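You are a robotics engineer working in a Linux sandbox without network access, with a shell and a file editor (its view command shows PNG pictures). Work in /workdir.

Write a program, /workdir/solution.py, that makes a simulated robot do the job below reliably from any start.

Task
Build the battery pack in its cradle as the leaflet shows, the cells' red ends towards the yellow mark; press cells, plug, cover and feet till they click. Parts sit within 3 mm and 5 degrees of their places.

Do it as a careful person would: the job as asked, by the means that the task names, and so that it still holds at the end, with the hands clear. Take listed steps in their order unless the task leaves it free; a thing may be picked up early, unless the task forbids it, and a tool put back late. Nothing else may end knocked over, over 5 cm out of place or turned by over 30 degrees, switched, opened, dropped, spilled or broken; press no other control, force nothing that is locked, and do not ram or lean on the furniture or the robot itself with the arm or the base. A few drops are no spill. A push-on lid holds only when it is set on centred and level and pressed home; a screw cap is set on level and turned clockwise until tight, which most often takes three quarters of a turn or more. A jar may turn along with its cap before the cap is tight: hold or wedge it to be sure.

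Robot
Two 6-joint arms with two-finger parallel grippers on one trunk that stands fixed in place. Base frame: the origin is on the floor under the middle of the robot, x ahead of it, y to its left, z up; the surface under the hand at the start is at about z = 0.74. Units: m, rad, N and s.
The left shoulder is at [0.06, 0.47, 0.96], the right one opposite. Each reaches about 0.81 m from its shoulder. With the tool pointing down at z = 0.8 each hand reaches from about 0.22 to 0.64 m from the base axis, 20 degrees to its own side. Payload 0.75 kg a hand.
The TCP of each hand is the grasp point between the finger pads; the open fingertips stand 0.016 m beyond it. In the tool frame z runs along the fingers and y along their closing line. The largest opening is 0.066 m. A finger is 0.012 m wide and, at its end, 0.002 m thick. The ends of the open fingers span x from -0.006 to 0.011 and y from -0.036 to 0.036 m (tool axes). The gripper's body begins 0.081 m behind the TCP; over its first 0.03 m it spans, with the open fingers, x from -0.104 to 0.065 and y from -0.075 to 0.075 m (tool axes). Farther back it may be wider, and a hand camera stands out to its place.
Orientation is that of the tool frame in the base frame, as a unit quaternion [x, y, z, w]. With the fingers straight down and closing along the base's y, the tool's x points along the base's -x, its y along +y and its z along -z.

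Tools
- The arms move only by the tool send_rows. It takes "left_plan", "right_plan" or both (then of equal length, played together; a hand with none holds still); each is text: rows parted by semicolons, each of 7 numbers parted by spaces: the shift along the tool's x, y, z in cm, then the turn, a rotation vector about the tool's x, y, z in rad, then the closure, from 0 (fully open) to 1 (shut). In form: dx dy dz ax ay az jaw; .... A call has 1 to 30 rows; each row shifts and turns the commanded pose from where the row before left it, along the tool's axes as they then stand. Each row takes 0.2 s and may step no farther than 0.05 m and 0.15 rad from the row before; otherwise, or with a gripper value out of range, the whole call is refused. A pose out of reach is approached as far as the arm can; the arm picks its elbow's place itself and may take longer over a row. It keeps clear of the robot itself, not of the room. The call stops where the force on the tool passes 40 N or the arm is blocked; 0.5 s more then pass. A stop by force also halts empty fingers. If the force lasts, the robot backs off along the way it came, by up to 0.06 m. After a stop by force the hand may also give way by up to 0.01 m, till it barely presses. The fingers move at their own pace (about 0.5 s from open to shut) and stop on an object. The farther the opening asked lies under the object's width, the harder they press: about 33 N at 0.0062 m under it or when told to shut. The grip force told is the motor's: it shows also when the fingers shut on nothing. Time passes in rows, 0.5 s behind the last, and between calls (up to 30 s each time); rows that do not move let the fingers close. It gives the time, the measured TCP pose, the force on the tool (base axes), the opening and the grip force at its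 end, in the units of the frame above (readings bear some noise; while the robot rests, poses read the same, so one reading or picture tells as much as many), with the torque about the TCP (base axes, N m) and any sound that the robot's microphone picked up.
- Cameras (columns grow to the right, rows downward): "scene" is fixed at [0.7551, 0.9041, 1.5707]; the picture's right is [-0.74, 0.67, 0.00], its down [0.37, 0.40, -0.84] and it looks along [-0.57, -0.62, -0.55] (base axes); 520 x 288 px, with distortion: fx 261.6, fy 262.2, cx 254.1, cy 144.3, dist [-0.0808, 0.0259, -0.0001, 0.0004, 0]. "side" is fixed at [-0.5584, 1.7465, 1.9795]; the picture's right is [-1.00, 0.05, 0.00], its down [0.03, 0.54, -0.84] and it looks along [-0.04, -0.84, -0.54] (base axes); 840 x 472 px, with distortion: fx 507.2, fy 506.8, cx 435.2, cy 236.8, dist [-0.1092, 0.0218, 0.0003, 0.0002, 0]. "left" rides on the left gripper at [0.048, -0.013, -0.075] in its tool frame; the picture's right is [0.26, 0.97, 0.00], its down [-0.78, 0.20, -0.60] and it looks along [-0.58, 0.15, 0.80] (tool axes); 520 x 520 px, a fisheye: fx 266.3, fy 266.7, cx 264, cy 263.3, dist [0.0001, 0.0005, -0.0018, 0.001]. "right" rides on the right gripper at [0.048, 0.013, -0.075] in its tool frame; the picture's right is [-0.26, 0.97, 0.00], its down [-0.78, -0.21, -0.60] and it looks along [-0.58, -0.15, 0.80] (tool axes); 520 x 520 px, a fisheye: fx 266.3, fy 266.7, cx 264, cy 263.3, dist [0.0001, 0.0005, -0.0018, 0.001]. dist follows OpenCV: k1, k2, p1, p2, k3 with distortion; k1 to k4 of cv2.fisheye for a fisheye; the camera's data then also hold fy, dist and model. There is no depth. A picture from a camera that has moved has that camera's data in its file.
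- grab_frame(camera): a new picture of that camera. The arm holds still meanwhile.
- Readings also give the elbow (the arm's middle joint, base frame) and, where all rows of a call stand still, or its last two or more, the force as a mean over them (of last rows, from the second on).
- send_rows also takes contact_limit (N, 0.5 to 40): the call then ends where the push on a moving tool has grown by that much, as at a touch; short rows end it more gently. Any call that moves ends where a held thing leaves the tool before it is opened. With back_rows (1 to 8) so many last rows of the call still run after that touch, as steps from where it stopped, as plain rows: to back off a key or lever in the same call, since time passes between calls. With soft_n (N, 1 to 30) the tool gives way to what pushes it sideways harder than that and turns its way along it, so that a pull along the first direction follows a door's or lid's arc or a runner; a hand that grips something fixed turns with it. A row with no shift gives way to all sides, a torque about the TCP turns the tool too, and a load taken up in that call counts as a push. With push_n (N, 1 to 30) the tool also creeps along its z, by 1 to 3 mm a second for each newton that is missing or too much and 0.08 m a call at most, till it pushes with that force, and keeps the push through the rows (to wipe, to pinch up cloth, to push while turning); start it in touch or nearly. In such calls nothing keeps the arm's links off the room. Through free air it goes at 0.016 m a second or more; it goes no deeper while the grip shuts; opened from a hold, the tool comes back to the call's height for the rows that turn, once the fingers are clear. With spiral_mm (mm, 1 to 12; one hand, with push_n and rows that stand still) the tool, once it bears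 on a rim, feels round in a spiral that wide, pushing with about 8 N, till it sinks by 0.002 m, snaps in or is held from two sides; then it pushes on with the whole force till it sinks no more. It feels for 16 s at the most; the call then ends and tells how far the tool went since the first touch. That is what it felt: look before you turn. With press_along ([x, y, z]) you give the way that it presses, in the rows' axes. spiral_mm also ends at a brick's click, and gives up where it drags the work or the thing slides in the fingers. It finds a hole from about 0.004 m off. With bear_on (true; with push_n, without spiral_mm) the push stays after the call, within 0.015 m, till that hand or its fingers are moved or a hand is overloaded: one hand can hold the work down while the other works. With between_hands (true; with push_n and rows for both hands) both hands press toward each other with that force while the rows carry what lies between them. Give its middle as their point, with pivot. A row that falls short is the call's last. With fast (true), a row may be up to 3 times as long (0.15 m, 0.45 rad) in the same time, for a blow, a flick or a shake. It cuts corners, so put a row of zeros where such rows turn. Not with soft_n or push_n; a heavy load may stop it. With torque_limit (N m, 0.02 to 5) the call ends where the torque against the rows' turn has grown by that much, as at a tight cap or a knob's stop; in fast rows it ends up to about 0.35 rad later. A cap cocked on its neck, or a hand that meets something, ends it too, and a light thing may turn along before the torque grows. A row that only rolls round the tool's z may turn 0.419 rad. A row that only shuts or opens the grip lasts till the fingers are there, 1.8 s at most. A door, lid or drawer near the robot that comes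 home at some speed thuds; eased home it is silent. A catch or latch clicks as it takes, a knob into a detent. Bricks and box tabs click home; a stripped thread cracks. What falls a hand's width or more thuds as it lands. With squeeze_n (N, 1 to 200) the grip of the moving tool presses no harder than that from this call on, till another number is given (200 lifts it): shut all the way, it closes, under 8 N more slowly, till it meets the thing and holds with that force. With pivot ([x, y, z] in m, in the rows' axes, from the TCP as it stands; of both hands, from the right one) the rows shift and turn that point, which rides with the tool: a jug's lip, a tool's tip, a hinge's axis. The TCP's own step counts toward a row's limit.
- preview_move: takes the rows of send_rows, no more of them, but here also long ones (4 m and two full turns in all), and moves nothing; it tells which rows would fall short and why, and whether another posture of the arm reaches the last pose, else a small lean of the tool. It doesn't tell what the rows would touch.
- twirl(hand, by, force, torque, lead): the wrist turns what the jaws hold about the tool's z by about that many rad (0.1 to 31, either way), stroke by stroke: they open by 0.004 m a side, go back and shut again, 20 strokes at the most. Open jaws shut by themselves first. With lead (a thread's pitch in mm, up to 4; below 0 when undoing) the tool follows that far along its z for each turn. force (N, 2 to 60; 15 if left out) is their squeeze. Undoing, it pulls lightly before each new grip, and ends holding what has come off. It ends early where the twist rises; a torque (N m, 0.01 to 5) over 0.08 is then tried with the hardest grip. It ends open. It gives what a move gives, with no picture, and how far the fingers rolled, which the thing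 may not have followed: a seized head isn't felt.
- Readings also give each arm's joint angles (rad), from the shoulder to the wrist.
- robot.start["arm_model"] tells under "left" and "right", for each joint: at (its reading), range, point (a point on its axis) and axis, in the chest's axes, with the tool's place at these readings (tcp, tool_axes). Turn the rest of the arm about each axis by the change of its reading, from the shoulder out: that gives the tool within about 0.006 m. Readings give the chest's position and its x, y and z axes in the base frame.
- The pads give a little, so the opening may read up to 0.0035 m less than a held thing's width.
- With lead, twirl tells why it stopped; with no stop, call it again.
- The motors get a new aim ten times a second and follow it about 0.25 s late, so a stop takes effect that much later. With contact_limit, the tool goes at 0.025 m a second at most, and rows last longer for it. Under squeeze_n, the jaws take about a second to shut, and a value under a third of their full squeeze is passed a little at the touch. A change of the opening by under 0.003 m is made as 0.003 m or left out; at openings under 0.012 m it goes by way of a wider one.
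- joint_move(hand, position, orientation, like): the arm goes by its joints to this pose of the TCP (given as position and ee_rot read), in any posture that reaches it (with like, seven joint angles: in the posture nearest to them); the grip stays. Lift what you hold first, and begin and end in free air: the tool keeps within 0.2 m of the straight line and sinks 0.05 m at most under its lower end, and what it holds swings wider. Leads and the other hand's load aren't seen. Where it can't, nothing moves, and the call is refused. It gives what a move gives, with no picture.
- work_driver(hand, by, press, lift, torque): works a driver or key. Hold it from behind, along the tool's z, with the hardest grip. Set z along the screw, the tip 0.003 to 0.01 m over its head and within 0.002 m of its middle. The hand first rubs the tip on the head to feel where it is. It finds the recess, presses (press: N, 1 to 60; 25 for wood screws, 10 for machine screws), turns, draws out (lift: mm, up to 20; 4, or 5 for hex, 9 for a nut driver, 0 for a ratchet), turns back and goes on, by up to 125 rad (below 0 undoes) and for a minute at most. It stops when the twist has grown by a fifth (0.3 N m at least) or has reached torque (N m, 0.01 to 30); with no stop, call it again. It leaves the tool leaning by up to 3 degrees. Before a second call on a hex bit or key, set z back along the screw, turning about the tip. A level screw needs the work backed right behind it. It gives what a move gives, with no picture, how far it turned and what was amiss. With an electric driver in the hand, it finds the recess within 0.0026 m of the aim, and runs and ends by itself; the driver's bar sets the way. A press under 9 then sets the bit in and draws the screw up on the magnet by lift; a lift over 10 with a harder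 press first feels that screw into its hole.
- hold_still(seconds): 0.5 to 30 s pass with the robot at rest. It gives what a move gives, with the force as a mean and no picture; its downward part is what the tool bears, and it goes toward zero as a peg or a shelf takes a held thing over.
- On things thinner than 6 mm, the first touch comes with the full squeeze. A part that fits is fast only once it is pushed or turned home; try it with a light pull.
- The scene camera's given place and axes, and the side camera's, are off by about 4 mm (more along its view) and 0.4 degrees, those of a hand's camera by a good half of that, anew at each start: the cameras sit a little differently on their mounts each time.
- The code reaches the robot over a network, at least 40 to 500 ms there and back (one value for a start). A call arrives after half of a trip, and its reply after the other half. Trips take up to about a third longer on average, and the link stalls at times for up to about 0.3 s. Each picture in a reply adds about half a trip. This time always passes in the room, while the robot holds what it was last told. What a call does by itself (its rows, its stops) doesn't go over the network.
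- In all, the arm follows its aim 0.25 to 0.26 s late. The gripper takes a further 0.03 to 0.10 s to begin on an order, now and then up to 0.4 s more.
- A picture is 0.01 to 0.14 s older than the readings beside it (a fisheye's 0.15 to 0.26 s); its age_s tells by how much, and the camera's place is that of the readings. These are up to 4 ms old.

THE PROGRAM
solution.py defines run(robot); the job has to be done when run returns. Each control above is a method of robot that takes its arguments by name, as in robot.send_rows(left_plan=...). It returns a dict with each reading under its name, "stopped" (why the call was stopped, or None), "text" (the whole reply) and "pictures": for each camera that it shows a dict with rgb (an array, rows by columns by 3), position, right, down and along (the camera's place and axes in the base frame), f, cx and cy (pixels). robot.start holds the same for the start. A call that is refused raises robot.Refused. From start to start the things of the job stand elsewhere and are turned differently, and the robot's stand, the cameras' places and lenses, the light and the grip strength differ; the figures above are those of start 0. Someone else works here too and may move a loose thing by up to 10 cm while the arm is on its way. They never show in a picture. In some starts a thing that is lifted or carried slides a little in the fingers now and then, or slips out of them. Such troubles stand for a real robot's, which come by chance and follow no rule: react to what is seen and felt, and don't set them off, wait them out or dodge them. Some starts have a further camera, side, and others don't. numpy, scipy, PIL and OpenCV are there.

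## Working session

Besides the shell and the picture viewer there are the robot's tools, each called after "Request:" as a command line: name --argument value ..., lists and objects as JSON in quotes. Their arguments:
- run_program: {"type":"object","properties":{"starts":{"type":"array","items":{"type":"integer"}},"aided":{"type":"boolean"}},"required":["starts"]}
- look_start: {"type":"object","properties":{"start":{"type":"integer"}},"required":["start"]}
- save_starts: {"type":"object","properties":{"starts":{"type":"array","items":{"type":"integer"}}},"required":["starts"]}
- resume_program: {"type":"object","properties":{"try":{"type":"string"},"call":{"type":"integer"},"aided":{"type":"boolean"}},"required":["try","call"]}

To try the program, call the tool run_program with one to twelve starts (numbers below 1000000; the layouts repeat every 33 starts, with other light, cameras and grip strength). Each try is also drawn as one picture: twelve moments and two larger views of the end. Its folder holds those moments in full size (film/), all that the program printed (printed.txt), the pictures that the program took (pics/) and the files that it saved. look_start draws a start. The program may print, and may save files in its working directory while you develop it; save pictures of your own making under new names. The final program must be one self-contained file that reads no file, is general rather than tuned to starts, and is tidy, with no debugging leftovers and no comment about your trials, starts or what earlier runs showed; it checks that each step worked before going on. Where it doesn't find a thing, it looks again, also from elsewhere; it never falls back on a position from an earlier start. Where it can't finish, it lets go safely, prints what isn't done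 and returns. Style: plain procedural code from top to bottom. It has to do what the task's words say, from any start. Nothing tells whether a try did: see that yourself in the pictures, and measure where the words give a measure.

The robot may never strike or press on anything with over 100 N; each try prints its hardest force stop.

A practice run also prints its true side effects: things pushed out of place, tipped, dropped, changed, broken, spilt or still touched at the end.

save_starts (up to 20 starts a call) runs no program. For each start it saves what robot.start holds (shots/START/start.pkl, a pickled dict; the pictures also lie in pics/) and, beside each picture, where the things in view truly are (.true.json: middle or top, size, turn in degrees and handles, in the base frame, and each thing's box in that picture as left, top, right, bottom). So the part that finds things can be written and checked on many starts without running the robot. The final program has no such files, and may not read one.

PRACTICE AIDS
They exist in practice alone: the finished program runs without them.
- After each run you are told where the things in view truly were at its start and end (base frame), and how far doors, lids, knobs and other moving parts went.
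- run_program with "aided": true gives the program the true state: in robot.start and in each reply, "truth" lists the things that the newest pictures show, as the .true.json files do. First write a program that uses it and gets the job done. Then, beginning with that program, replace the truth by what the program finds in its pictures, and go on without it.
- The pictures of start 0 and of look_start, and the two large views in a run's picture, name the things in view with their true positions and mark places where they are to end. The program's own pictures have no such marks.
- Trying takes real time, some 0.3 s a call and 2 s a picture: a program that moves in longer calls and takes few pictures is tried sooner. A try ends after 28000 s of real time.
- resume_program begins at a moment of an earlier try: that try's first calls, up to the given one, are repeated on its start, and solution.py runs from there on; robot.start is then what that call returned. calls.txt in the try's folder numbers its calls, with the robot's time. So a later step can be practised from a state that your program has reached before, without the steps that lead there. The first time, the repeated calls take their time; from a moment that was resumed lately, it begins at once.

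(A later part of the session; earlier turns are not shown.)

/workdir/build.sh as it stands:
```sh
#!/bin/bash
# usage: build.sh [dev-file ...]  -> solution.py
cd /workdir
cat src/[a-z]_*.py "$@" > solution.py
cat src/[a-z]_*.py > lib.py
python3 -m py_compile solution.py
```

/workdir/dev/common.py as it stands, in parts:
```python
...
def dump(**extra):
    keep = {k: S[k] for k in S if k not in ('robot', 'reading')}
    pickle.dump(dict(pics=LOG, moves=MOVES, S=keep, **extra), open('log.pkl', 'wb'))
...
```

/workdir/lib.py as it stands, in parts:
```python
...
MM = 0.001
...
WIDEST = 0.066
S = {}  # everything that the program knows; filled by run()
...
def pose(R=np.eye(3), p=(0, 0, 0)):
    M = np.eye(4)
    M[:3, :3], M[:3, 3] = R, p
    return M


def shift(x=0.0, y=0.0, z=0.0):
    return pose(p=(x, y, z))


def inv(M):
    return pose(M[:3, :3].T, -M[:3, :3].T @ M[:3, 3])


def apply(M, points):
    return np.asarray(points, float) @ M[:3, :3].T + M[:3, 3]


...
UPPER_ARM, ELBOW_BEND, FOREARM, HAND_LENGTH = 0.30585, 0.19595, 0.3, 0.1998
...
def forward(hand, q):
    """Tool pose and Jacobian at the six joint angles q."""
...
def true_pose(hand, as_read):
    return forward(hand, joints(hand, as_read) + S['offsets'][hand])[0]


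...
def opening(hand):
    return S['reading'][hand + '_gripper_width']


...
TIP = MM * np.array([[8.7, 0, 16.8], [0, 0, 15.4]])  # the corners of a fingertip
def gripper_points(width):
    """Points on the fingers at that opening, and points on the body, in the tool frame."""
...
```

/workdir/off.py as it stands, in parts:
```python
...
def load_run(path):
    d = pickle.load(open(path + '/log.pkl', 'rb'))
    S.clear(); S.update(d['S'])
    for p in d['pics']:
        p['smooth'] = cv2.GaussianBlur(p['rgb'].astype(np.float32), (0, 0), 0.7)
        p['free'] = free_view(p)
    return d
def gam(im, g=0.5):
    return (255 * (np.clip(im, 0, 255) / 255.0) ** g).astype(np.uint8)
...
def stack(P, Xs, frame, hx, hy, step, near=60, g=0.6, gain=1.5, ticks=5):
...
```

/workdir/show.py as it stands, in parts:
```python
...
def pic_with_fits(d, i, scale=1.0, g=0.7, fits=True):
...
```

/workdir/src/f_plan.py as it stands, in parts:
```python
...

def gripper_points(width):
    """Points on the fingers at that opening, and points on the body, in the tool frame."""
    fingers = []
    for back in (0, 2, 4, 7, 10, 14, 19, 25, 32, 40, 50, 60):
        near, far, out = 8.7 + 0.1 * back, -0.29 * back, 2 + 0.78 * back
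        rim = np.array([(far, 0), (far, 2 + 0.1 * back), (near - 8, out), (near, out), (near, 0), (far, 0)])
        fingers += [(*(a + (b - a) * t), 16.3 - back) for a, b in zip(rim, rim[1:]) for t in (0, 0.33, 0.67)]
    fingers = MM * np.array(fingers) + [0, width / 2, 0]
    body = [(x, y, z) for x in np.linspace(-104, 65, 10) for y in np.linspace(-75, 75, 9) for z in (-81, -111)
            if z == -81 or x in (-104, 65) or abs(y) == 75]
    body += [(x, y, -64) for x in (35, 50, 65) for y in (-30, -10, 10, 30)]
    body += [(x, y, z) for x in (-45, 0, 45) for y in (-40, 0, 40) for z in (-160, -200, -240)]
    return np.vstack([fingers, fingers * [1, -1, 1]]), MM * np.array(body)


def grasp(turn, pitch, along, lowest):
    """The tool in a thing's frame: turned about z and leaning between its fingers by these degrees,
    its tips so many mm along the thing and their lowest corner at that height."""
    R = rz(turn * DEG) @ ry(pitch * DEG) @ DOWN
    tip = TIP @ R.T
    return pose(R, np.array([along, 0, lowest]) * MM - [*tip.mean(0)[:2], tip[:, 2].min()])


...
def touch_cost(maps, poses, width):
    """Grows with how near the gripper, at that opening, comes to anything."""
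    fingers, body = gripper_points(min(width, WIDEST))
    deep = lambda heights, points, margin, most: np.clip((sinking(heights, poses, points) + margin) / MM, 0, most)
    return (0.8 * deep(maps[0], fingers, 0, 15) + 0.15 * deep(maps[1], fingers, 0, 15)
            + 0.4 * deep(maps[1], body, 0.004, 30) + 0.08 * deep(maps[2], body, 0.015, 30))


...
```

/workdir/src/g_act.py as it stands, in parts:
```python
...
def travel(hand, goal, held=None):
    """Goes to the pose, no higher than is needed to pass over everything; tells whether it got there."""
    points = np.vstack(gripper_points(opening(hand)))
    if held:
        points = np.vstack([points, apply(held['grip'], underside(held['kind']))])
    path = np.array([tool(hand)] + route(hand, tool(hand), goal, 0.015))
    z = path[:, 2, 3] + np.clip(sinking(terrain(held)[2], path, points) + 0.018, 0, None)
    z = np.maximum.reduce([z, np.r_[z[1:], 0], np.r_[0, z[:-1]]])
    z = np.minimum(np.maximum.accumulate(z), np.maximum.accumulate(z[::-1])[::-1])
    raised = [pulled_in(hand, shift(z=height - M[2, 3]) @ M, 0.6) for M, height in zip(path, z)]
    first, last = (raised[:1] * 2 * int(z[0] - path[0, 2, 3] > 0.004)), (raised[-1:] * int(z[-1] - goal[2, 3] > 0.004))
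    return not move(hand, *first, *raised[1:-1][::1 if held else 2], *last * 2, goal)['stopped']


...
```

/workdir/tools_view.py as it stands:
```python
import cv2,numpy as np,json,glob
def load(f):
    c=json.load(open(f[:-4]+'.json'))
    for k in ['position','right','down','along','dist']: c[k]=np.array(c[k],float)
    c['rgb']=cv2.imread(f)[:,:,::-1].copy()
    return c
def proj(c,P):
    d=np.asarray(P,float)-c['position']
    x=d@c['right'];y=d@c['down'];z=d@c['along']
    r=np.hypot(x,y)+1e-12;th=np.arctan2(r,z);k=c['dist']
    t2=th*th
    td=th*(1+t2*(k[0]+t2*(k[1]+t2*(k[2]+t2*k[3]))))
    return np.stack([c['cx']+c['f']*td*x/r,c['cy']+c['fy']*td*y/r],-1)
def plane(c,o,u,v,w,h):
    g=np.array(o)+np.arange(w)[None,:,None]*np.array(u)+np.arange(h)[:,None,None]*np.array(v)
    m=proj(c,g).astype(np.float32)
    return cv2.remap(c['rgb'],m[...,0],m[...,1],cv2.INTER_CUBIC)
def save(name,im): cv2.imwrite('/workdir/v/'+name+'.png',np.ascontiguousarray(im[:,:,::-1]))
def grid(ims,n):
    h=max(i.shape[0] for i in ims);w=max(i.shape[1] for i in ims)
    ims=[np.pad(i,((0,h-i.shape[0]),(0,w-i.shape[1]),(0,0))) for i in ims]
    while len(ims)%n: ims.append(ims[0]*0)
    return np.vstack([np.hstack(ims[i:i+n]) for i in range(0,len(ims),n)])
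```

```bash
cd /workdir && ./py - <<'EOF'
from off import *
import re,collections
out=pickle.load(open('runs/016_start0/log.pkl','rb'))
c=collections.Counter(re.sub(r'[-\d.]+','#',t)[:260] for h,p,t in out)
for k,v in c.most_common(8): print(v,k)
print([t for h,p,t in out if 'itself' in t or 'robot' in t][:2])
print(forward('left', np.array([-1.15, 0.52, 1.89, 0.79, 0.66, 1.3]))[0]*1000)
EOF
ls runs/015_start0/film; grep -n -B3 -A3 " 221\.\| 216\." runs/015_start0/calls.txt | head -30
```

```text
205 every row is in reach
10 right hand would fall short: row # (row #: the arm would meet the robot's body; short by # m and # rad; no clear posture reaches the last pose from here; it does with the tool turned by [#, #, #] rad about the base axes)
8 left hand would fall short: row # (row #: the arm would meet the robot's body; short by # m and # rad; no clear posture reaches the last pose from here; it does with the tool turned by [#, #, #] rad about the base axes)
4 right hand would fall short: row #, #, # (row #: the arm would meet the robot's body; short by # m and # rad; no clear posture reaches the last pose from here; it does with the tool turned by [#, #, #] rad about the base axes)
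3 right hand would fall short: row #, # (row #: the arm would meet the robot's body; short by # m and # rad; no clear posture reaches the last pose from here; it does with the tool turned by [#, #, #] rad about the base axes)
3 left hand would fall short: row #, # (row #: the arm would meet the robot's body; short by # m and # rad; no clear posture reaches the last pose from here; it does with the tool turned by [#, #, #] rad about the base axes)
3 right hand would fall short: row #, #, #, #, #, # (row #: the arm would meet the robot's body; short by # m and # rad; no clear posture reaches the last pose from here)
2 left hand would fall short: row #, #, #, #, # (row #: the arm would meet the robot's body; short by # m and # rad; no clear posture reaches the last pose from here)
["right hand would fall short: row 29 (row 29: the arm would meet the robot's body; short by 0.007 m and 0.0 rad; no clear posture reaches the last pose from here; it does with the tool turned by [0.209, 0.14, -0.017] rad about the base axes)", "right hand would fall short: row 28 (row 28: the arm would meet the robot's body; short by 0.011 m and 0.0 rad; no clear posture reaches the last pose from here; it does with the tool turned by [-0.105, 0.244, -0.035] rad about the base axes)"]
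[[ 874.13   60.13  481.95  320.16]
 [  74.5  -997.16  -10.71  101.7 ]
 [ 479.94   45.27 -876.13  792.47]
 [   0.      0.      0.   1000.  ]]
00_0s.png
01_25s.png
02_51s.png
03_94s.png
04_132s.png
05_178s.png
06_225s.png
07_282s.png
08_370s.png
09_498s.png
10_628s.png
11_756s.png
89-89 213.8 s send_rows
90-90 214.2 s grab_frame
91-91 215.7 s send_rows
92:92 216.1 s grab_frame
93-93 217.7 s send_rows
94-94 219.3 s send_rows
95-95 220.9 s send_rows
```

```bash
cd /workdir && ./py - <<'EOF'
from off import *
import re
from PIL import Image
out=pickle.load(open('runs/016_start0/log.pkl','rb'))
data=[]
for h,path,t in out:
    m=re.search(r'short: row (\d+)',t)
    k=int(m.group(1))-1 if m else None
    if m and 'body' not in t: print(t[:150]); continue
    if k is not None and k<4: continue
    for i in range(3,len(path) if k is None else k+1): data.append((h,path[i],k is not None and i==k))
print(len(data),sum(d[2] for d in data))
bad=[d for d in data if d[2]]
for h,M,_ in bad[:24]:
    print(h[0],M[:3,3]*100,'wrist',(M[:3,3]-M[:3,2]*HAND_LENGTH)*100,'z',M[:3,2],'x',M[:3,0])
pickle.dump(data,open('data/trunk.pkl','wb'))
im=np.array(Image.open('runs/015_start0/film/06_225s.png').convert('RGB')); print(im.shape)
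s=np.array(Image.open('shots/0/pics/000_side.png').convert('RGB'))
save('a',np.hstack([cv2.resize(gam(im,0.7),(780,int(780*im.shape[0]/im.shape[1])))[:430],gam(s,0.7)[:430,100:700]]))
EOF
```

```text
left hand would fall short: row 3 (row 3: joint 5 at its end (1 is at the shoulder); short by 0.009 m and 0.035 rad; another posture of the arm reache
right hand would fall short: row 4, 5, 6, 7, 8, 9, 10, 11, 12, 13, 14, 15, 16, 17, 18, 19 (row 4: joint 6 at its end (1 is at the shoulder); short by 
right hand would fall short: row 4 (row 4: joint 2 at its end (1 is at the shoulder); short by 0.01 m and 0.0 rad; another posture of the arm reaches 
left hand would fall short: row 3 (row 3: joint 6 at its end (1 is at the shoulder); short by 0.005 m and 0.087 rad; another posture of the arm reache
right hand would fall short: row 3 (row 3: joint 5 at its end (1 is at the shoulder); short by 0.005 m and 0.017 rad; another posture of the arm reach
5996 50
r [ 23.   -10.27  79.61] wrist [20.83 -5.77 98.96] z [ 0.11 -0.23 -0.97] x [ 0.83  0.55 -0.04]
r [ 23.   -11.91  76.61] wrist [ 20.25 -10.44  96.34] z [ 0.14 -0.07 -0.99] x [-0.92  0.35 -0.15]
r [ 24.   -40.48  76.2 ] wrist [ 22.93 -27.2   91.09] z [ 0.05 -0.66 -0.75] x [-0.92 -0.32  0.22]
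r [ 25.   -23.63  78.53] wrist [ 20.66 -16.41  96.65] z [ 0.22 -0.36 -0.91] x [-0.32  0.85 -0.42]
l [24.   -1.27 79.77] wrist [21.08  7.23 97.61] z [ 0.15 -0.43 -0.89] x [-0.55  0.72 -0.43]
r [ 23.   -20.    83.31] wrist [14.79 -9.03 97.85] z [ 0.41 -0.55 -0.73] x [-0.87 -0.48 -0.13]
r [25.   -3.52 79.3 ] wrist [20.23 -5.04 98.65] z [ 0.24  0.08 -0.97] x [-0.29  0.96  0.  ]
l [29.    3.35 81.36] wrist [21.24 -5.28 97.62] z [ 0.39  0.43 -0.81] x [0.83 0.23 0.51]
r [32.   -5.37 76.26] wrist [24.03 -9.23 94.17] z [ 0.4   0.19 -0.9 ] x [ 0.91 -0.18  0.37]
l [27.   27.89 79.24] wrist [17.21 21.93 95.6 ] z [ 0.49  0.3  -0.82] x [-0.72  0.67 -0.18]
r [23.   -0.2  81.56] wrist [ 22.38   3.28 101.23] z [ 0.03 -0.17 -0.98] x [-0.17  0.97 -0.18]
l [23.   -3.41 82.06] wrist [20.75  6.4  99.32] z [ 0.11 -0.49 -0.86] x [-0.04  0.87 -0.5 ]
l [31.    5.5  77.14] wrist [24.74  1.46 95.68] z [ 0.31  0.2  -0.93] x [ 0.94 -0.18  0.28]
r [ 28.   -12.13  81.55] wrist [16.06 -9.19 97.29] z [ 0.6  -0.15 -0.79] x [0.39 0.91 0.13]
r [32.   -7.64 78.41] wrist [20.12 -9.39 94.38] z [ 0.59  0.09 -0.8 ] x [ 0.66 -0.62  0.43]
r [ 23.   -27.43  81.71] wrist [ 15.42 -23.62  99.8 ] z [ 0.38 -0.19 -0.91] x [ 0.68 -0.61  0.41]
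r [ 25.   -29.14  78.11] wrist [ 20.22 -22.89  96.48] z [ 0.24 -0.31 -0.92] x [-0.45  0.8  -0.39]
l [25.   20.06 77.43] wrist [22.29 13.86 96.23] z [ 0.14  0.31 -0.94] x [-0.17  0.94  0.29]
l [26.   -4.98 78.89] wrist [17.45 -7.49 96.78] z [ 0.43  0.13 -0.9 ] x [-0.6  -0.71 -0.38]
r [27.   -8.97 79.46] wrist [20.08  0.35 95.72] z [ 0.35 -0.47 -0.81] x [-0.44 -0.85  0.3 ]
l [23.   18.53 76.86] wrist [22.79 17.42 96.81] z [ 0.01  0.06 -1.  ] x [-0.2   0.98  0.05]
r [ 23.   -13.91  80.74] wrist [ 22.81 -14.03 100.72] z [ 0.01  0.01 -1.  ] x [0.2  0.98 0.01]
l [23.   31.27 83.47] wrist [ 15.73  25.38 101.12] z [ 0.36  0.3  -0.88] x [-0.27 -0.88 -0.4 ]
r [29.    8.05 77.39] wrist [17.32  2.52 92.63] z [ 0.58  0.28 -0.76] x [-0.03 -0.93 -0.36]
(400, 640, 3)
```

View /workdir/v/a.png

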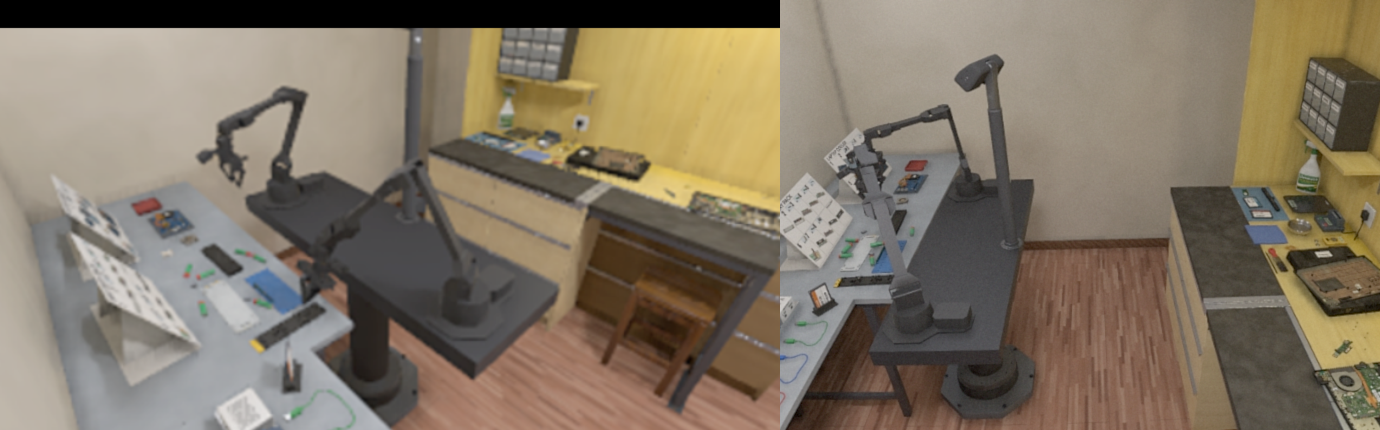

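```bash
cd /workdir && ./py - <<'EOF'
from off import *
data=pickle.load(open('data/trunk.pkl','rb'))
Ms=np.array([d[1] for d in data]); bad=np.array([d[2] for d in data])
body=gripper_points(0.066)[1]
W=body@Ms[:,:3,:3].transpose(0,2,1)+Ms[:,None,:3,3]
for z0,z1 in ((0.7,1.1),(0.8,0.92),(0.8,0.9),(0.82,0.9),(0.8,0.94)):
    x=np.where((W[...,2]>z0)&(W[...,2]<z1),W[...,0],1); i=x.argmin(1); mx=x.min(1)
    thr=np.sort(mx[bad])[-1]
    print(z0,z1,'bad',np.percentile(mx[bad],[0,10,50,90,100])*100,'good below',(mx[~bad]<thr).sum(), np.percentile(mx[~bad],[0,1,2])*100)
x=np.where((W[...,2]>0.8)&(W[...,2]<0.92),W[...,0],1); i=x.argmin(1); P=W[np.arange(len(W)),i]
o=np.argsort(abs(P[bad][:,1]))
print([(round(abs(p[1])*100),round(p[0]*100,1),round(p[2]*100),tuple((b*1000).round().astype(int).tolist())) for p,b in zip(P[bad][o].tolist(),body[i[bad]][o])])
M=forward('left', np.array([-1.15, 0.52, 1.89, 0.79, 0.66, 1.3]))[0]; w=apply(M,body); print(w[w[:,0].argmin()])
w=apply(shift(z=-0.018)@M,body); print(w[w[:,0].argmin()], w[w[:,2].argmin()])
EOF
```

```text
0.7 1.1 bad [ 5.81  9.03 12.86 14.9  17.38] good below 894 [ 5.3  10.62 11.74]
0.8 0.92 bad [ 7.02 10.49 13.28 15.09 17.38] good below 743 [ 6.31 11.46 12.59]
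0.8 0.9 bad [ 7.02 10.49 13.51 15.09 17.38] good below 598 [ 6.31 11.7  12.95]
0.82 0.9 bad [ 7.02 10.49 13.51 15.27 18.08] good below 732 [ 6.31 11.7  12.95]
0.8 0.94 bad [ 7.02 10.49 13.01 14.94 17.38] good below 808 [ 6.31 11.36 12.53]
[(0, 13.5, 88, (65, -75, -111)), (0, 12.5, 87, (65, -75, -111)), (1, 9.7, 90, (-104, 75, -111)), (2, 11.6, 92, (45, 40, -240)), (2, 16.9, 83, (-104, 75, -111)), (2, 14.7, 86, (65, 75, -81)), (3, 13.0, 87, (-104, -75, -111)), (3, 15.1, 87, (-104, 75, -111)), (4, 12.6, 88, (65, -75, -111)), (5, 14.9, 88, (65, -75, -81)), (6, 10.5, 85, (65, -75, -111)), (6, 12.3, 85, (65, 75, -111)), (7, 10.3, 89, (65, -75, -111)), (7, 14.3, 81, (-104, 75, -81)), (7, 14.2, 91, (65, -75, -111)), (7, 14.1, 88, (65, -75, -111)), (7, 14.1, 87, (65, 75, -111)), (8, 9.1, 89, (-104, -75, -111)), (8, 10.8, 91, (-104, -75, -111)), (10, 15.3, 91, (-45, 40, -200)), (10, 14.8, 85, (65, 75, -111)), (11, 15.4, 83, (65, 75, -111)), (11, 8.8, 87, (-104, 75, -111)), (11, 13.9, 84, (-104, -75, -81)), (12, 14.2, 92, (-45, 40, -200)), (12, 10.7, 86, (65, 75, -111)), (12, 12.0, 86, (-104, -75, -111)), (13, 17.4, 81, (-104, 75, -111)), (15, 13.4, 89, (-104, 75, -111)), (16, 13.6, 85, (65, 75, -111)), (16, 12.8, 87, (65, -75, -111)), (16, 12.6, 91, (-104, 75, -111)), (17, 13.6, 85, (65, -75, -111)), (17, 12.9, 84, (65, -75, -111)), (17, 12.0, 84, (-104, -75, -111)), (18, 13.0, 82, (-104, -75, -111)), (21, 11.8, 91, (45, -40, -200)), (22, 15.1, 88, (65, -75, -111)), (23, 13.5, 92, (-104, -75, -111)), (23, 14.3, 88, (65, -75, -111)), (24, 10.7, 90, (65, -75, -111)), (24, 13.2, 83, (65, -75, -111)), (24, 11.9, 85, (-104, -75, -111)), (24, 13.0, 85, (65, -75, -111)), (25, 7.0, 87, (-104, 75, -111)), (25, 10.5, 89, (65, 75, -111)), (27, 14.8, 83, (65, -75, -111)), (28, 14.7, 86, (-104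, 75, -111)), (30, 14.5, 81, (65, 75, -111)), (42, 15.0, 90, (65, 75, -81))]
[0.16 0.14 0.98]
[0.16 0.14 0.96] [0.19 0.17 0.79]
```

```bash
cd /workdir && ./py - <<'EOF'
from off import *
from scipy.optimize import minimize
data=pickle.load(open('data/trunk.pkl','rb'))
data=[d for d in data if d[1][0,3]<0.40]
Ms=np.array([d[1] for d in data]); bad=np.array([d[2] for d in data])
def gap(v):
    ax,az,ar,bx,bz,br,cy,cz,cr,wr,z0,z1,x0=v*MM
    C=np.array([(ax,0,az),(bx,0,bz),(0,cy,cz),(0,-cy,cz),(0,0,-0.2),(0,0,-0.16),(0,0,-0.12)]); r=np.array([ar,br,cr,cr,wr,wr,wr])
    W=C@Ms[:,:3,:3].transpose(0,2,1)+Ms[:,None,:3,3]
    dx=W[...,0]-x0; dz=np.maximum(np.maximum(z0-W[...,2],W[...,2]-z1),0)
    return (np.where(dx>0,np.hypot(dx,dz),dz+dx)-r).min(1)/MM
def loss(v):
    g=gap(v); return np.square(np.maximum(g[bad]+1,0)).sum()*3+np.square(np.maximum(1-g[~bad],0)).sum()+0.01*np.square(v-v0).sum()
v0=np.array([-85,-100,30,50,-85,25,55,-100,25,40,830,900,150.])
r=minimize(loss,v0,method='Powell'); v=r.x; g=gap(v); print(v,r.fun,np.sort(g[bad])[-8:],np.sort(g[~bad])[:30:3],(g[~bad]<g[bad].max()).sum())
M=forward('left', np.array([-1.15, 0.52, 1.89, 0.79, 0.66, 1.3]))[0]
Ms=np.array([M,shift(z=-0.018)@M,shift(-0.05)@M,shift(-0.05,0,0.009)@M]); print(gap(v))
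EOF
grep -o '"range[^]]*]' shots/0/*.json 2>/dev/null | head; ./py - <<'EOF'
import pickle
d=pickle.load(open('/workdir/shots/0/start.pkl','rb')); m=d['arm_model']['left']
print([j['range'] for j in m['joints']] if 'joints' in m else m)
EOF
```

```text
[ -71.04 -130.45  105.96   -0.43  -10.26  112.1    31.1   -83.53  106.74  128.2   830.07  798.23  121.06] 1279.5951172343498 [0.03 0.2  1.74 1.84 2.71 3.04 4.05 5.79] [-11.25  -4.11  -2.4   -1.84  -1.35  -1.25  -0.77  -0.52  -0.18   0.28] 120
[ -0.9  -12.78 -27.7  -19.1 ]
{'at': [1.09188, 0.59219, 0.0, 0.63321, 0.00035, 1.93121, 1.09031], 'range': [[-3.05433, 3.05433], [-1.81514, 1.22173], [0.0, 0.0], [0.03491, 3.10669], [-3.05433, 3.05433], [-1.8326, 2.19911], [-3.05433, 3.05433]], 'point': [[0.06, 0.47, -0.0481], [0.06, 0.47, 0.0], [0.06, 0.47, 0.0], [0.1599, 0.2776, 0.2157], [0.2467, 0.1105, 0.2834], [0.29, 0.027, 0.3173], [0.2893, 0.0284, 0.2126]], 'axis': [[0.0, 0.0, -1.0], [0.8875, 0.4609, 0.0], [0.0, 0.0, 0.0], [0.8875, 0.4609, 0.0], [-0.4336, 0.835, -0.3387], [0.8875, 0.4608, -0.0003], [0.0071, -0.013, 0.9999]], 'slides': [False, False, False, False, False, False, False], 'tcp': [0.2887, 0.0296, 0.1176], 'tool_axes': [[-1.0, 0.0008, 0.0063], [0.0008, 0.9999, 0.013], [-0.0063, 0.013, -0.9999]]}
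```

```bash
cd /workdir && ./py - <<'EOF'
from off import *
ims=[]
body=gripper_points(0.066); 
for s,cam,h in ((0,'scene','left'),(0,'scene','right'),(3,'scene','left'),(5,'scene','left'),(0,'side','left'),(0,'side','right')):
    d=pickle.load(open(f'/workdir/shots/{s}/start.pkl','rb')); p=d['pictures'][cam]
    M=pose(Rotation.from_quat(d[h+'_ee_rot']).as_matrix(),d[h+'_position'])
    C=pose(np.stack([p['right'],p['down'],p['along']],1),p['position'])
    pr=lambda P:cv2.projectPoints(apply(inv(C)@M,P),np.zeros(3),np.zeros(3),np.array([[p['f'],0,p['cx']],[0,p['fy'],p['cy']],[0,0,1]]),np.array(p['dist'],float))[0][:,0]
    c=pr(np.array([[0,0,-0.11]]))[0]; k=5; R=50
    im=np.pad(gam(p['rgb'],0.55),((R,R),(R,R),(0,0)))[int(c[1]):int(c[1])+2*R,int(c[0]):int(c[0])+2*R]; im=cv2.resize(im,None,fx=k,fy=k,interpolation=cv2.INTER_CUBIC)
    f=lambda a:tuple(((a-c.astype(int)+R+0.5)*k).astype(int).tolist())
    for x in range(-150,101,50):
        for z in range(0,-251,-50): cv2.circle(im,f(pr(np.array([[x,0,z]])*MM)[0]),3 if x else 4,(255,255,0) if x<0 else (0,255,255) if x>0 else (255,0,0),-1)
    ims.append(im)
save('a',grid(ims,3))
EOF
```

```text
(no output)
```

View /workdir/v/a.png

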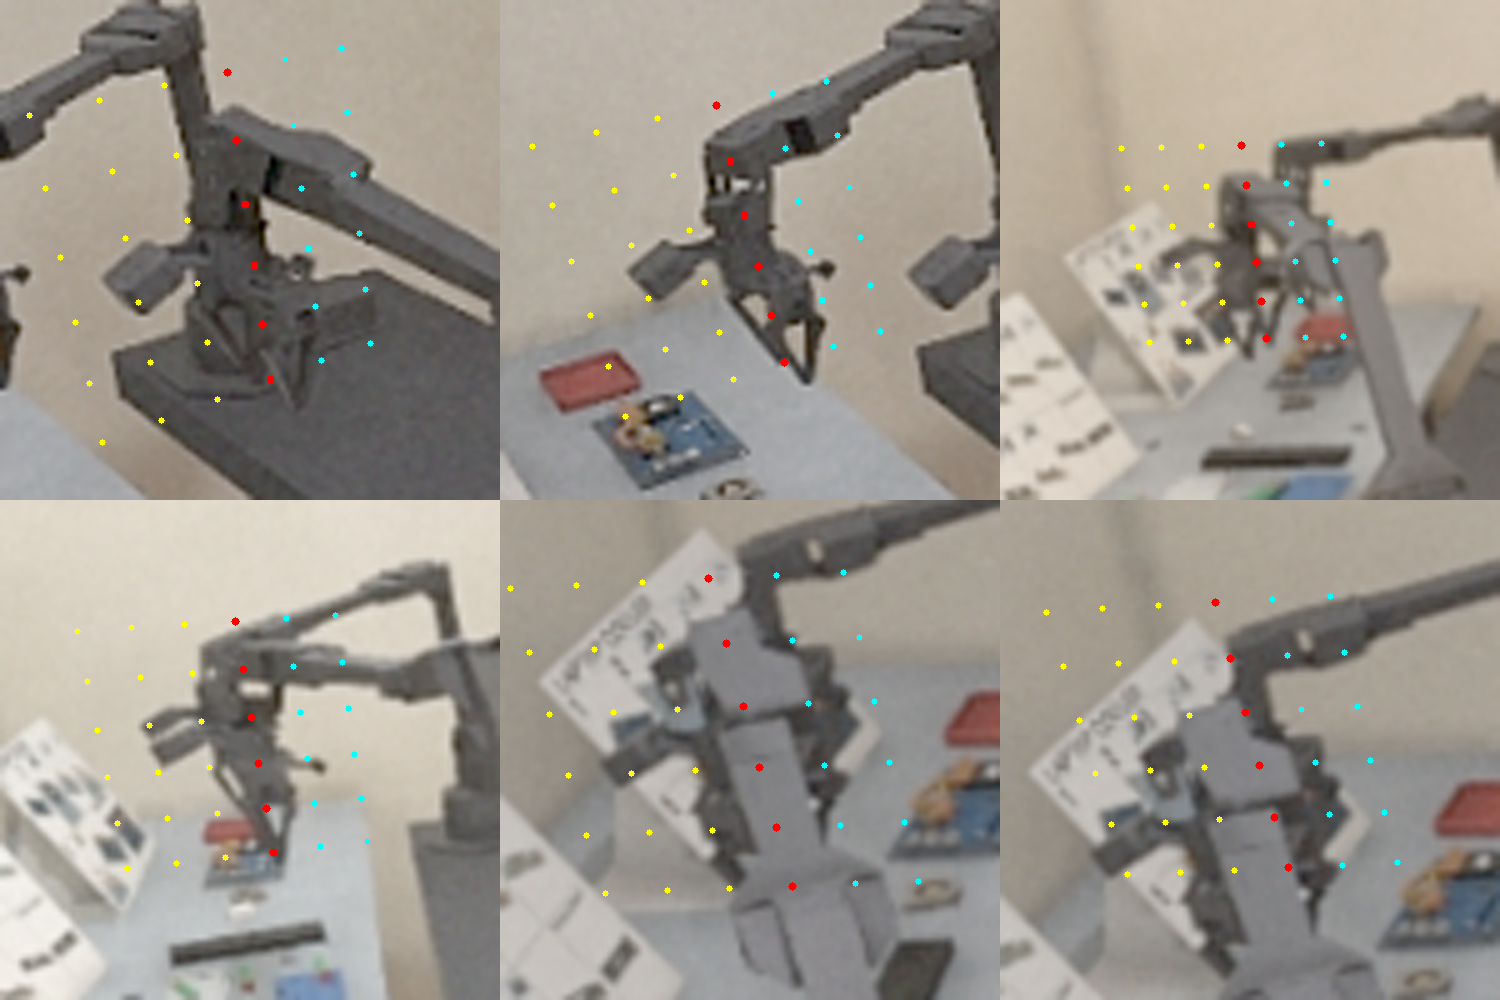

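```bash
cd /workdir && python3 - <<'EOF'
def sub(p,a,b,n=1):
    s=open(p).read(); assert a in s,(p,a); open(p,'w').write(s.replace(a,b,n))
f='/workdir/src/f_plan.py'
s=open(f).read()
i=s.index("    body = [(x, y, z) for x in np.linspace(-104"); j=s.index("def grasp(turn")
s=s[:i]+"    return np.vstack([fingers, fingers * [1, -1, 1]])\n\n\n"+s[j:]
s=s.replace('''def gripper_points(width):
    """Points on the fingers at that opening, and points on the body, in the tool frame."""''','''# Points on the hand's body, on the camera's stalk, on the bracket opposite to it and on the wrist.
BODY = MM * np.array([(x, y, z) for x in (-40, -20, 0, 20, 40) for y in np.linspace(-75, 75, 9) for z in (-78, -111)]
                     + [(x, y, z) for x in (50, 66) for y in (-26, -9, 9, 26) for z in (-64, -90)]
                     + [(x, y, z) for x, z in ((-60, -88), (-82, -81), (-104, -84), (-122, -115), (-100, -150)) for y in (-30, -10, 10, 30)]
                     + [(x, y, z) for x in (-40, 0, 40) for y in (-40, 0, 40) for z in (-160, -200, -235)])


def finger_points(width):
    """Points on the fingers at that opening, in the tool frame."""''')
s=s.replace("fingers, body = gripper_points(min(width, WIDEST))","fingers = finger_points(min(width, WIDEST))").replace("deep(maps[1], body,","deep(maps[1], BODY,").replace("deep(maps[2], body,","deep(maps[2], BODY,")
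open(f,'w').write(s)
sub('/workdir/src/g_act.py',"np.vstack(gripper_points(opening(hand)))","np.vstack([finger_points(max(opening(hand), S['jaw'][hand])), BODY])")
EOF
./build.sh; ./py - <<'EOF'
from off import *
data=pickle.load(open('data/trunk.pkl','rb'))
data=[d for d in data if d[1][0,3]<0.42]
M=forward('left', np.array([-1.15, 0.52, 1.89, 0.79, 0.66, 1.3]))[0]
Ms=np.array([d[1] for d in data]+[shift(z=-0.005)@M]); bad=np.array([d[2] for d in data]+[True])
W=BODY@Ms[:,:3,:3].transpose(0,2,1)+Ms[:,None,:3,3]
for z1 in (0.85,0.87,0.89,0.91,0.93):
    x=np.where(W[...,2]<z1,W[...,0],1); mx=x.min(1); thr=mx[bad].max()
    print(z1,np.percentile(mx[bad],[0,10,50,90,95,100])*100,(mx[~bad]<thr).sum(),len(mx))
x=np.where(W[...,2]<0.89,W[...,0],1); i=x.argmin(1); P=W[np.arange(len(W)),i]
o=np.argsort(-P[bad][:,0])[:14]
print([(round(abs(p[1])*100),round(p[0]*100,1),round(p[2]*100),tuple((b*1000).round().astype(int).tolist())) for p,b in zip(P[bad][o].tolist(),BODY[i[bad]][o])])
EOF
```

```text
0.85 [ 10.88  14.19  15.75 100.   100.   100.  ] 2030 4377
0.87 [  8.48  12.88  14.88  16.29  19.25 100.  ] 2949 4377
0.89 [ 8.48 12.47 14.61 16.   16.16 16.44] 246 4377
0.91 [ 8.48 11.38 14.35 15.81 16.06 16.44] 341 4377
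0.93 [ 8.48 11.31 14.35 15.81 16.04 16.44] 420 4377
[(35, 16.4, 83, (66, 26, -90)), (1, 16.3, 86, (40, 40, -160)), (8, 16.2, 83, (40, 75, -111)), (5, 16.1, 83, (66, 26, -90)), (12, 16.1, 83, (-40, 75, -78)), (8, 16.0, 81, (-122, 30, -115)), (4, 15.9, 84, (40, 75, -78)), (5, 15.8, 84, (-40, -75, -78)), (25, 15.7, 83, (40, -75, -111)), (12, 15.6, 83, (-122, -30, -115)), (2, 15.6, 84, (-122, 30, -115)), (2, 15.5, 88, (40, -75, -78)), (19, 15.5, 88, (40, -75, -111)), (21, 15.3, 87, (-100, -30, -150))]
```

```bash
cd /workdir && ./py - <<'EOF'
from off import *
from show import pic_with_fits
for run,idx in (('015_start2',(57,63,69,75,81,87)),('015_start1',(47,53,59,65,71,77))):
  d=load_run('runs/'+run); P=d['pics']
  for i in idx:
    th=[t for t in P[i]['things'] if 'grip' in t and not t['placed'] and t['kind']=='cell']
    frame=true_pose(P[i]['hand'],P[i]['tool']); sh=[t for t in P[i]['things'] if t['kind']=='shell'][0]['pose']
    tr=[t for t in P[i]['truth'] if t['name']=='battery cell']; t=max(tr,key=lambda t:t['centre'][2])
    g=[f for f in d['fits'] if f['pics']==[i] and f['shape']=='cell_shape'][0]['pose']
    ts=[t for t in P[i]['truth'] if t['name']=='battery shell'][0]
    print(run[-1],i,P[i]['hand'][0],'tip in cell',apply(inv(g)@frame,TIP).ravel()*1000,'est',apply(inv(sh),g[:3,3])*1000,'pitch',round(g[2,0]*57,1),'true',np.array([ts['centre'][1]+0.009-t['centre'][1],t['centre'][0]-ts['centre'][0],t['centre'][2]-0.7457])*1000,[round(x,3) for x in t['foot_top_z']])
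d=load_run('runs/015_start2')
save('a',grid([pic_with_fits(d,i,1.5,0.6,False)[30:480,150:660] for i in (75,76,81,82,87,88)],3))
EOF
```

```text
2 57 l tip in cell [ 0.7   0.2  -0.79 -8.    0.26  0.6 ] est [ 2.12 13.96 33.45] pitch -0.1 true [ 1.  15.  31.3] [0.763, 0.791]
2 63 l tip in cell [-12.    -0.17  -5.19  -3.31  -0.18  -3.72] est [-70.39  11.99  30.73] pitch -0.4 true [-71.   13.   30.3] [0.765, 0.787]
2 69 r tip in cell [ 3.62  0.23 -6.44 12.41  0.28 -5.72] est [69.86 13.09 24.92] pitch -0.3 true [70.  13.  23.3] [0.756, 0.782]
2 75 l tip in cell [ 0.11 -0.02 -7.   -8.61  0.1  -5.73] est [ -1.79 -17.25  26.61] pitch -0.7 true [ -3.  -16.   25.3] [0.76, 0.782]
2 81 r tip in cell [11.11 -0.18 -6.3   2.88 -0.25 -3.14] est [ 67.76 -13.83  30.16] pitch -0.4 true [ 66.  -15.   29.3] [0.763, 0.786]
2 87 l tip in cell [ -3.78   0.19  -3.38 -11.58   0.22   0.71] est [-68.98 -13.31  33.19] pitch 0.5 true [-69.  -14.   31.3] [0.765, 0.79]
1 47 l tip in cell [ 0.12  0.15 -5.34 -8.58  0.2  -3.9 ] est [-1.42 13.19 28.06] pitch -0.7 true [-2.  13.  25.3] [0.758, 0.785]
1 53 l tip in cell [-10.87   0.04  -3.9   -2.19  -0.05  -2.41] est [-69.93  13.86  30.47] pitch -0.1 true [-70.   14.   28.3] [0.763, 0.785]
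1 59 r tip in cell [12.52  0.04 -4.21  4.27 -0.   -1.11] est [74.9  11.79 25.55] pitch 2.5 true [73.  13.  24.3] [0.758, 0.782]
1 65 l tip in cell [ 5.2   0.11 -6.34 -3.49  0.14 -4.87] est [ -1.26 -15.16  28.81] pitch -0.2 true [ -1.  -17.   27.3] [0.761, 0.785]
1 71 l tip in cell [-12.06  -0.01  -4.13  -3.38  -0.04  -2.66] est [-71.35 -13.67  29.59] pitch -0.3 true [-73.  -15.   27.3] [0.763, 0.784]
1 77 r tip in cell [14.1   0.02 -5.73  5.86  0.01 -2.61] est [ 72.5  -14.14  29.2 ] pitch 0.3 true [ 71.  -16.   28.3] [0.763, 0.785]
```

View /workdir/v/a.png

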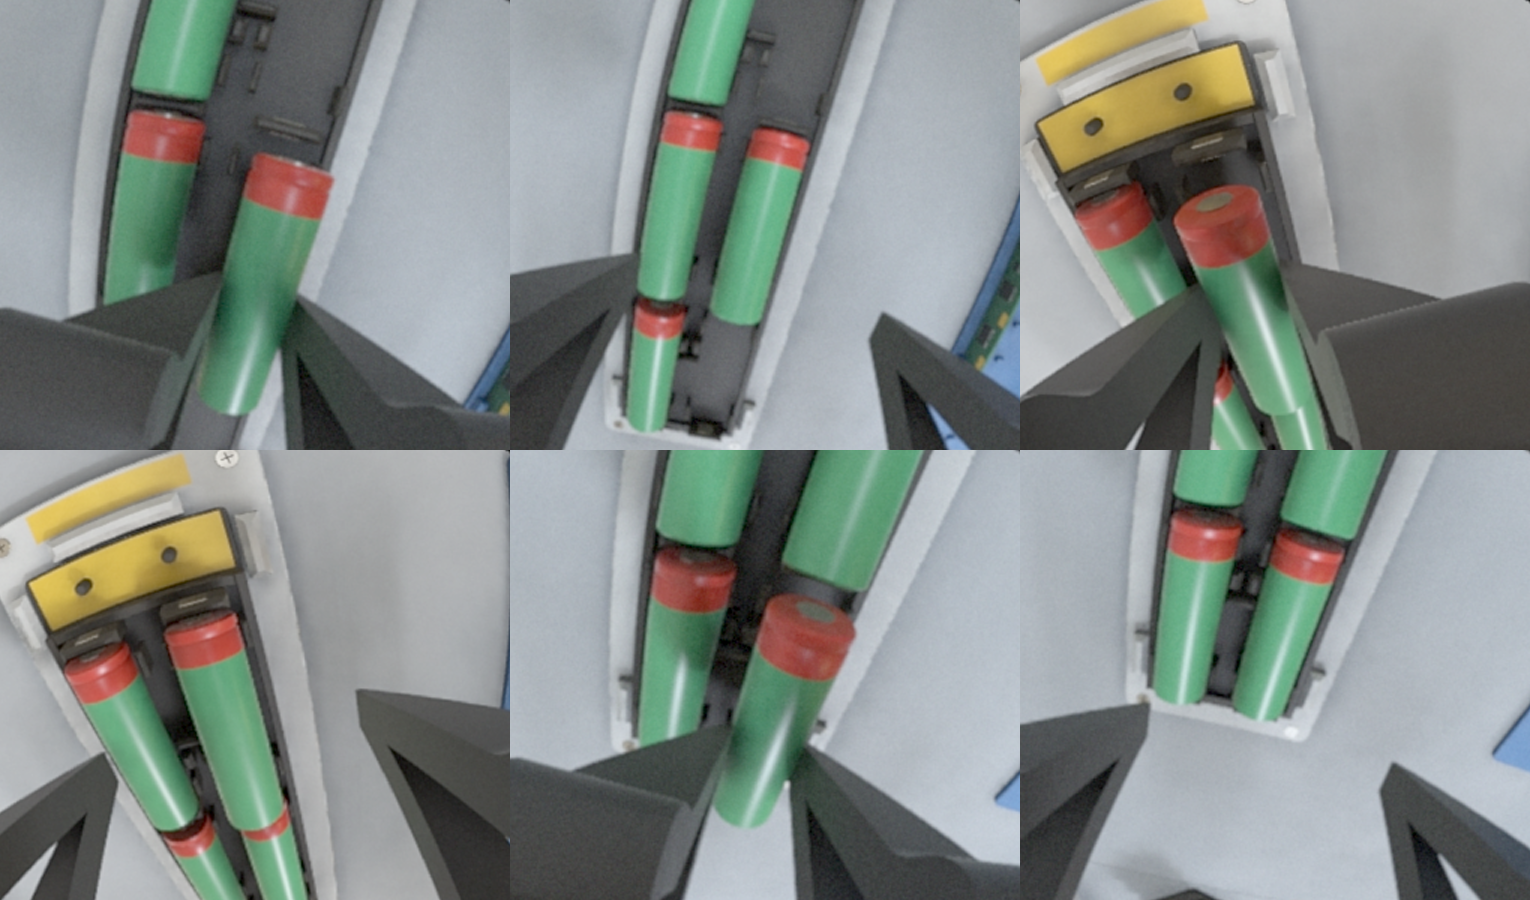

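```bash
cd /workdir; wc -l src/*.py dev/*.py
```

```text
  290 src/a_base.py
  273 src/b_see.py
  129 src/c_shapes.py
  172 src/d_calib.py
  232 src/e_find.py
  232 src/f_plan.py
  230 src/g_act.py
   64 src/z_run.py
   41 dev/close.py
   33 dev/common.py
   25 dev/joint.py
   27 dev/press.py
   27 dev/probe.py
   20 dev/survey.py
   74 dev/trace.py
 1869 total
```

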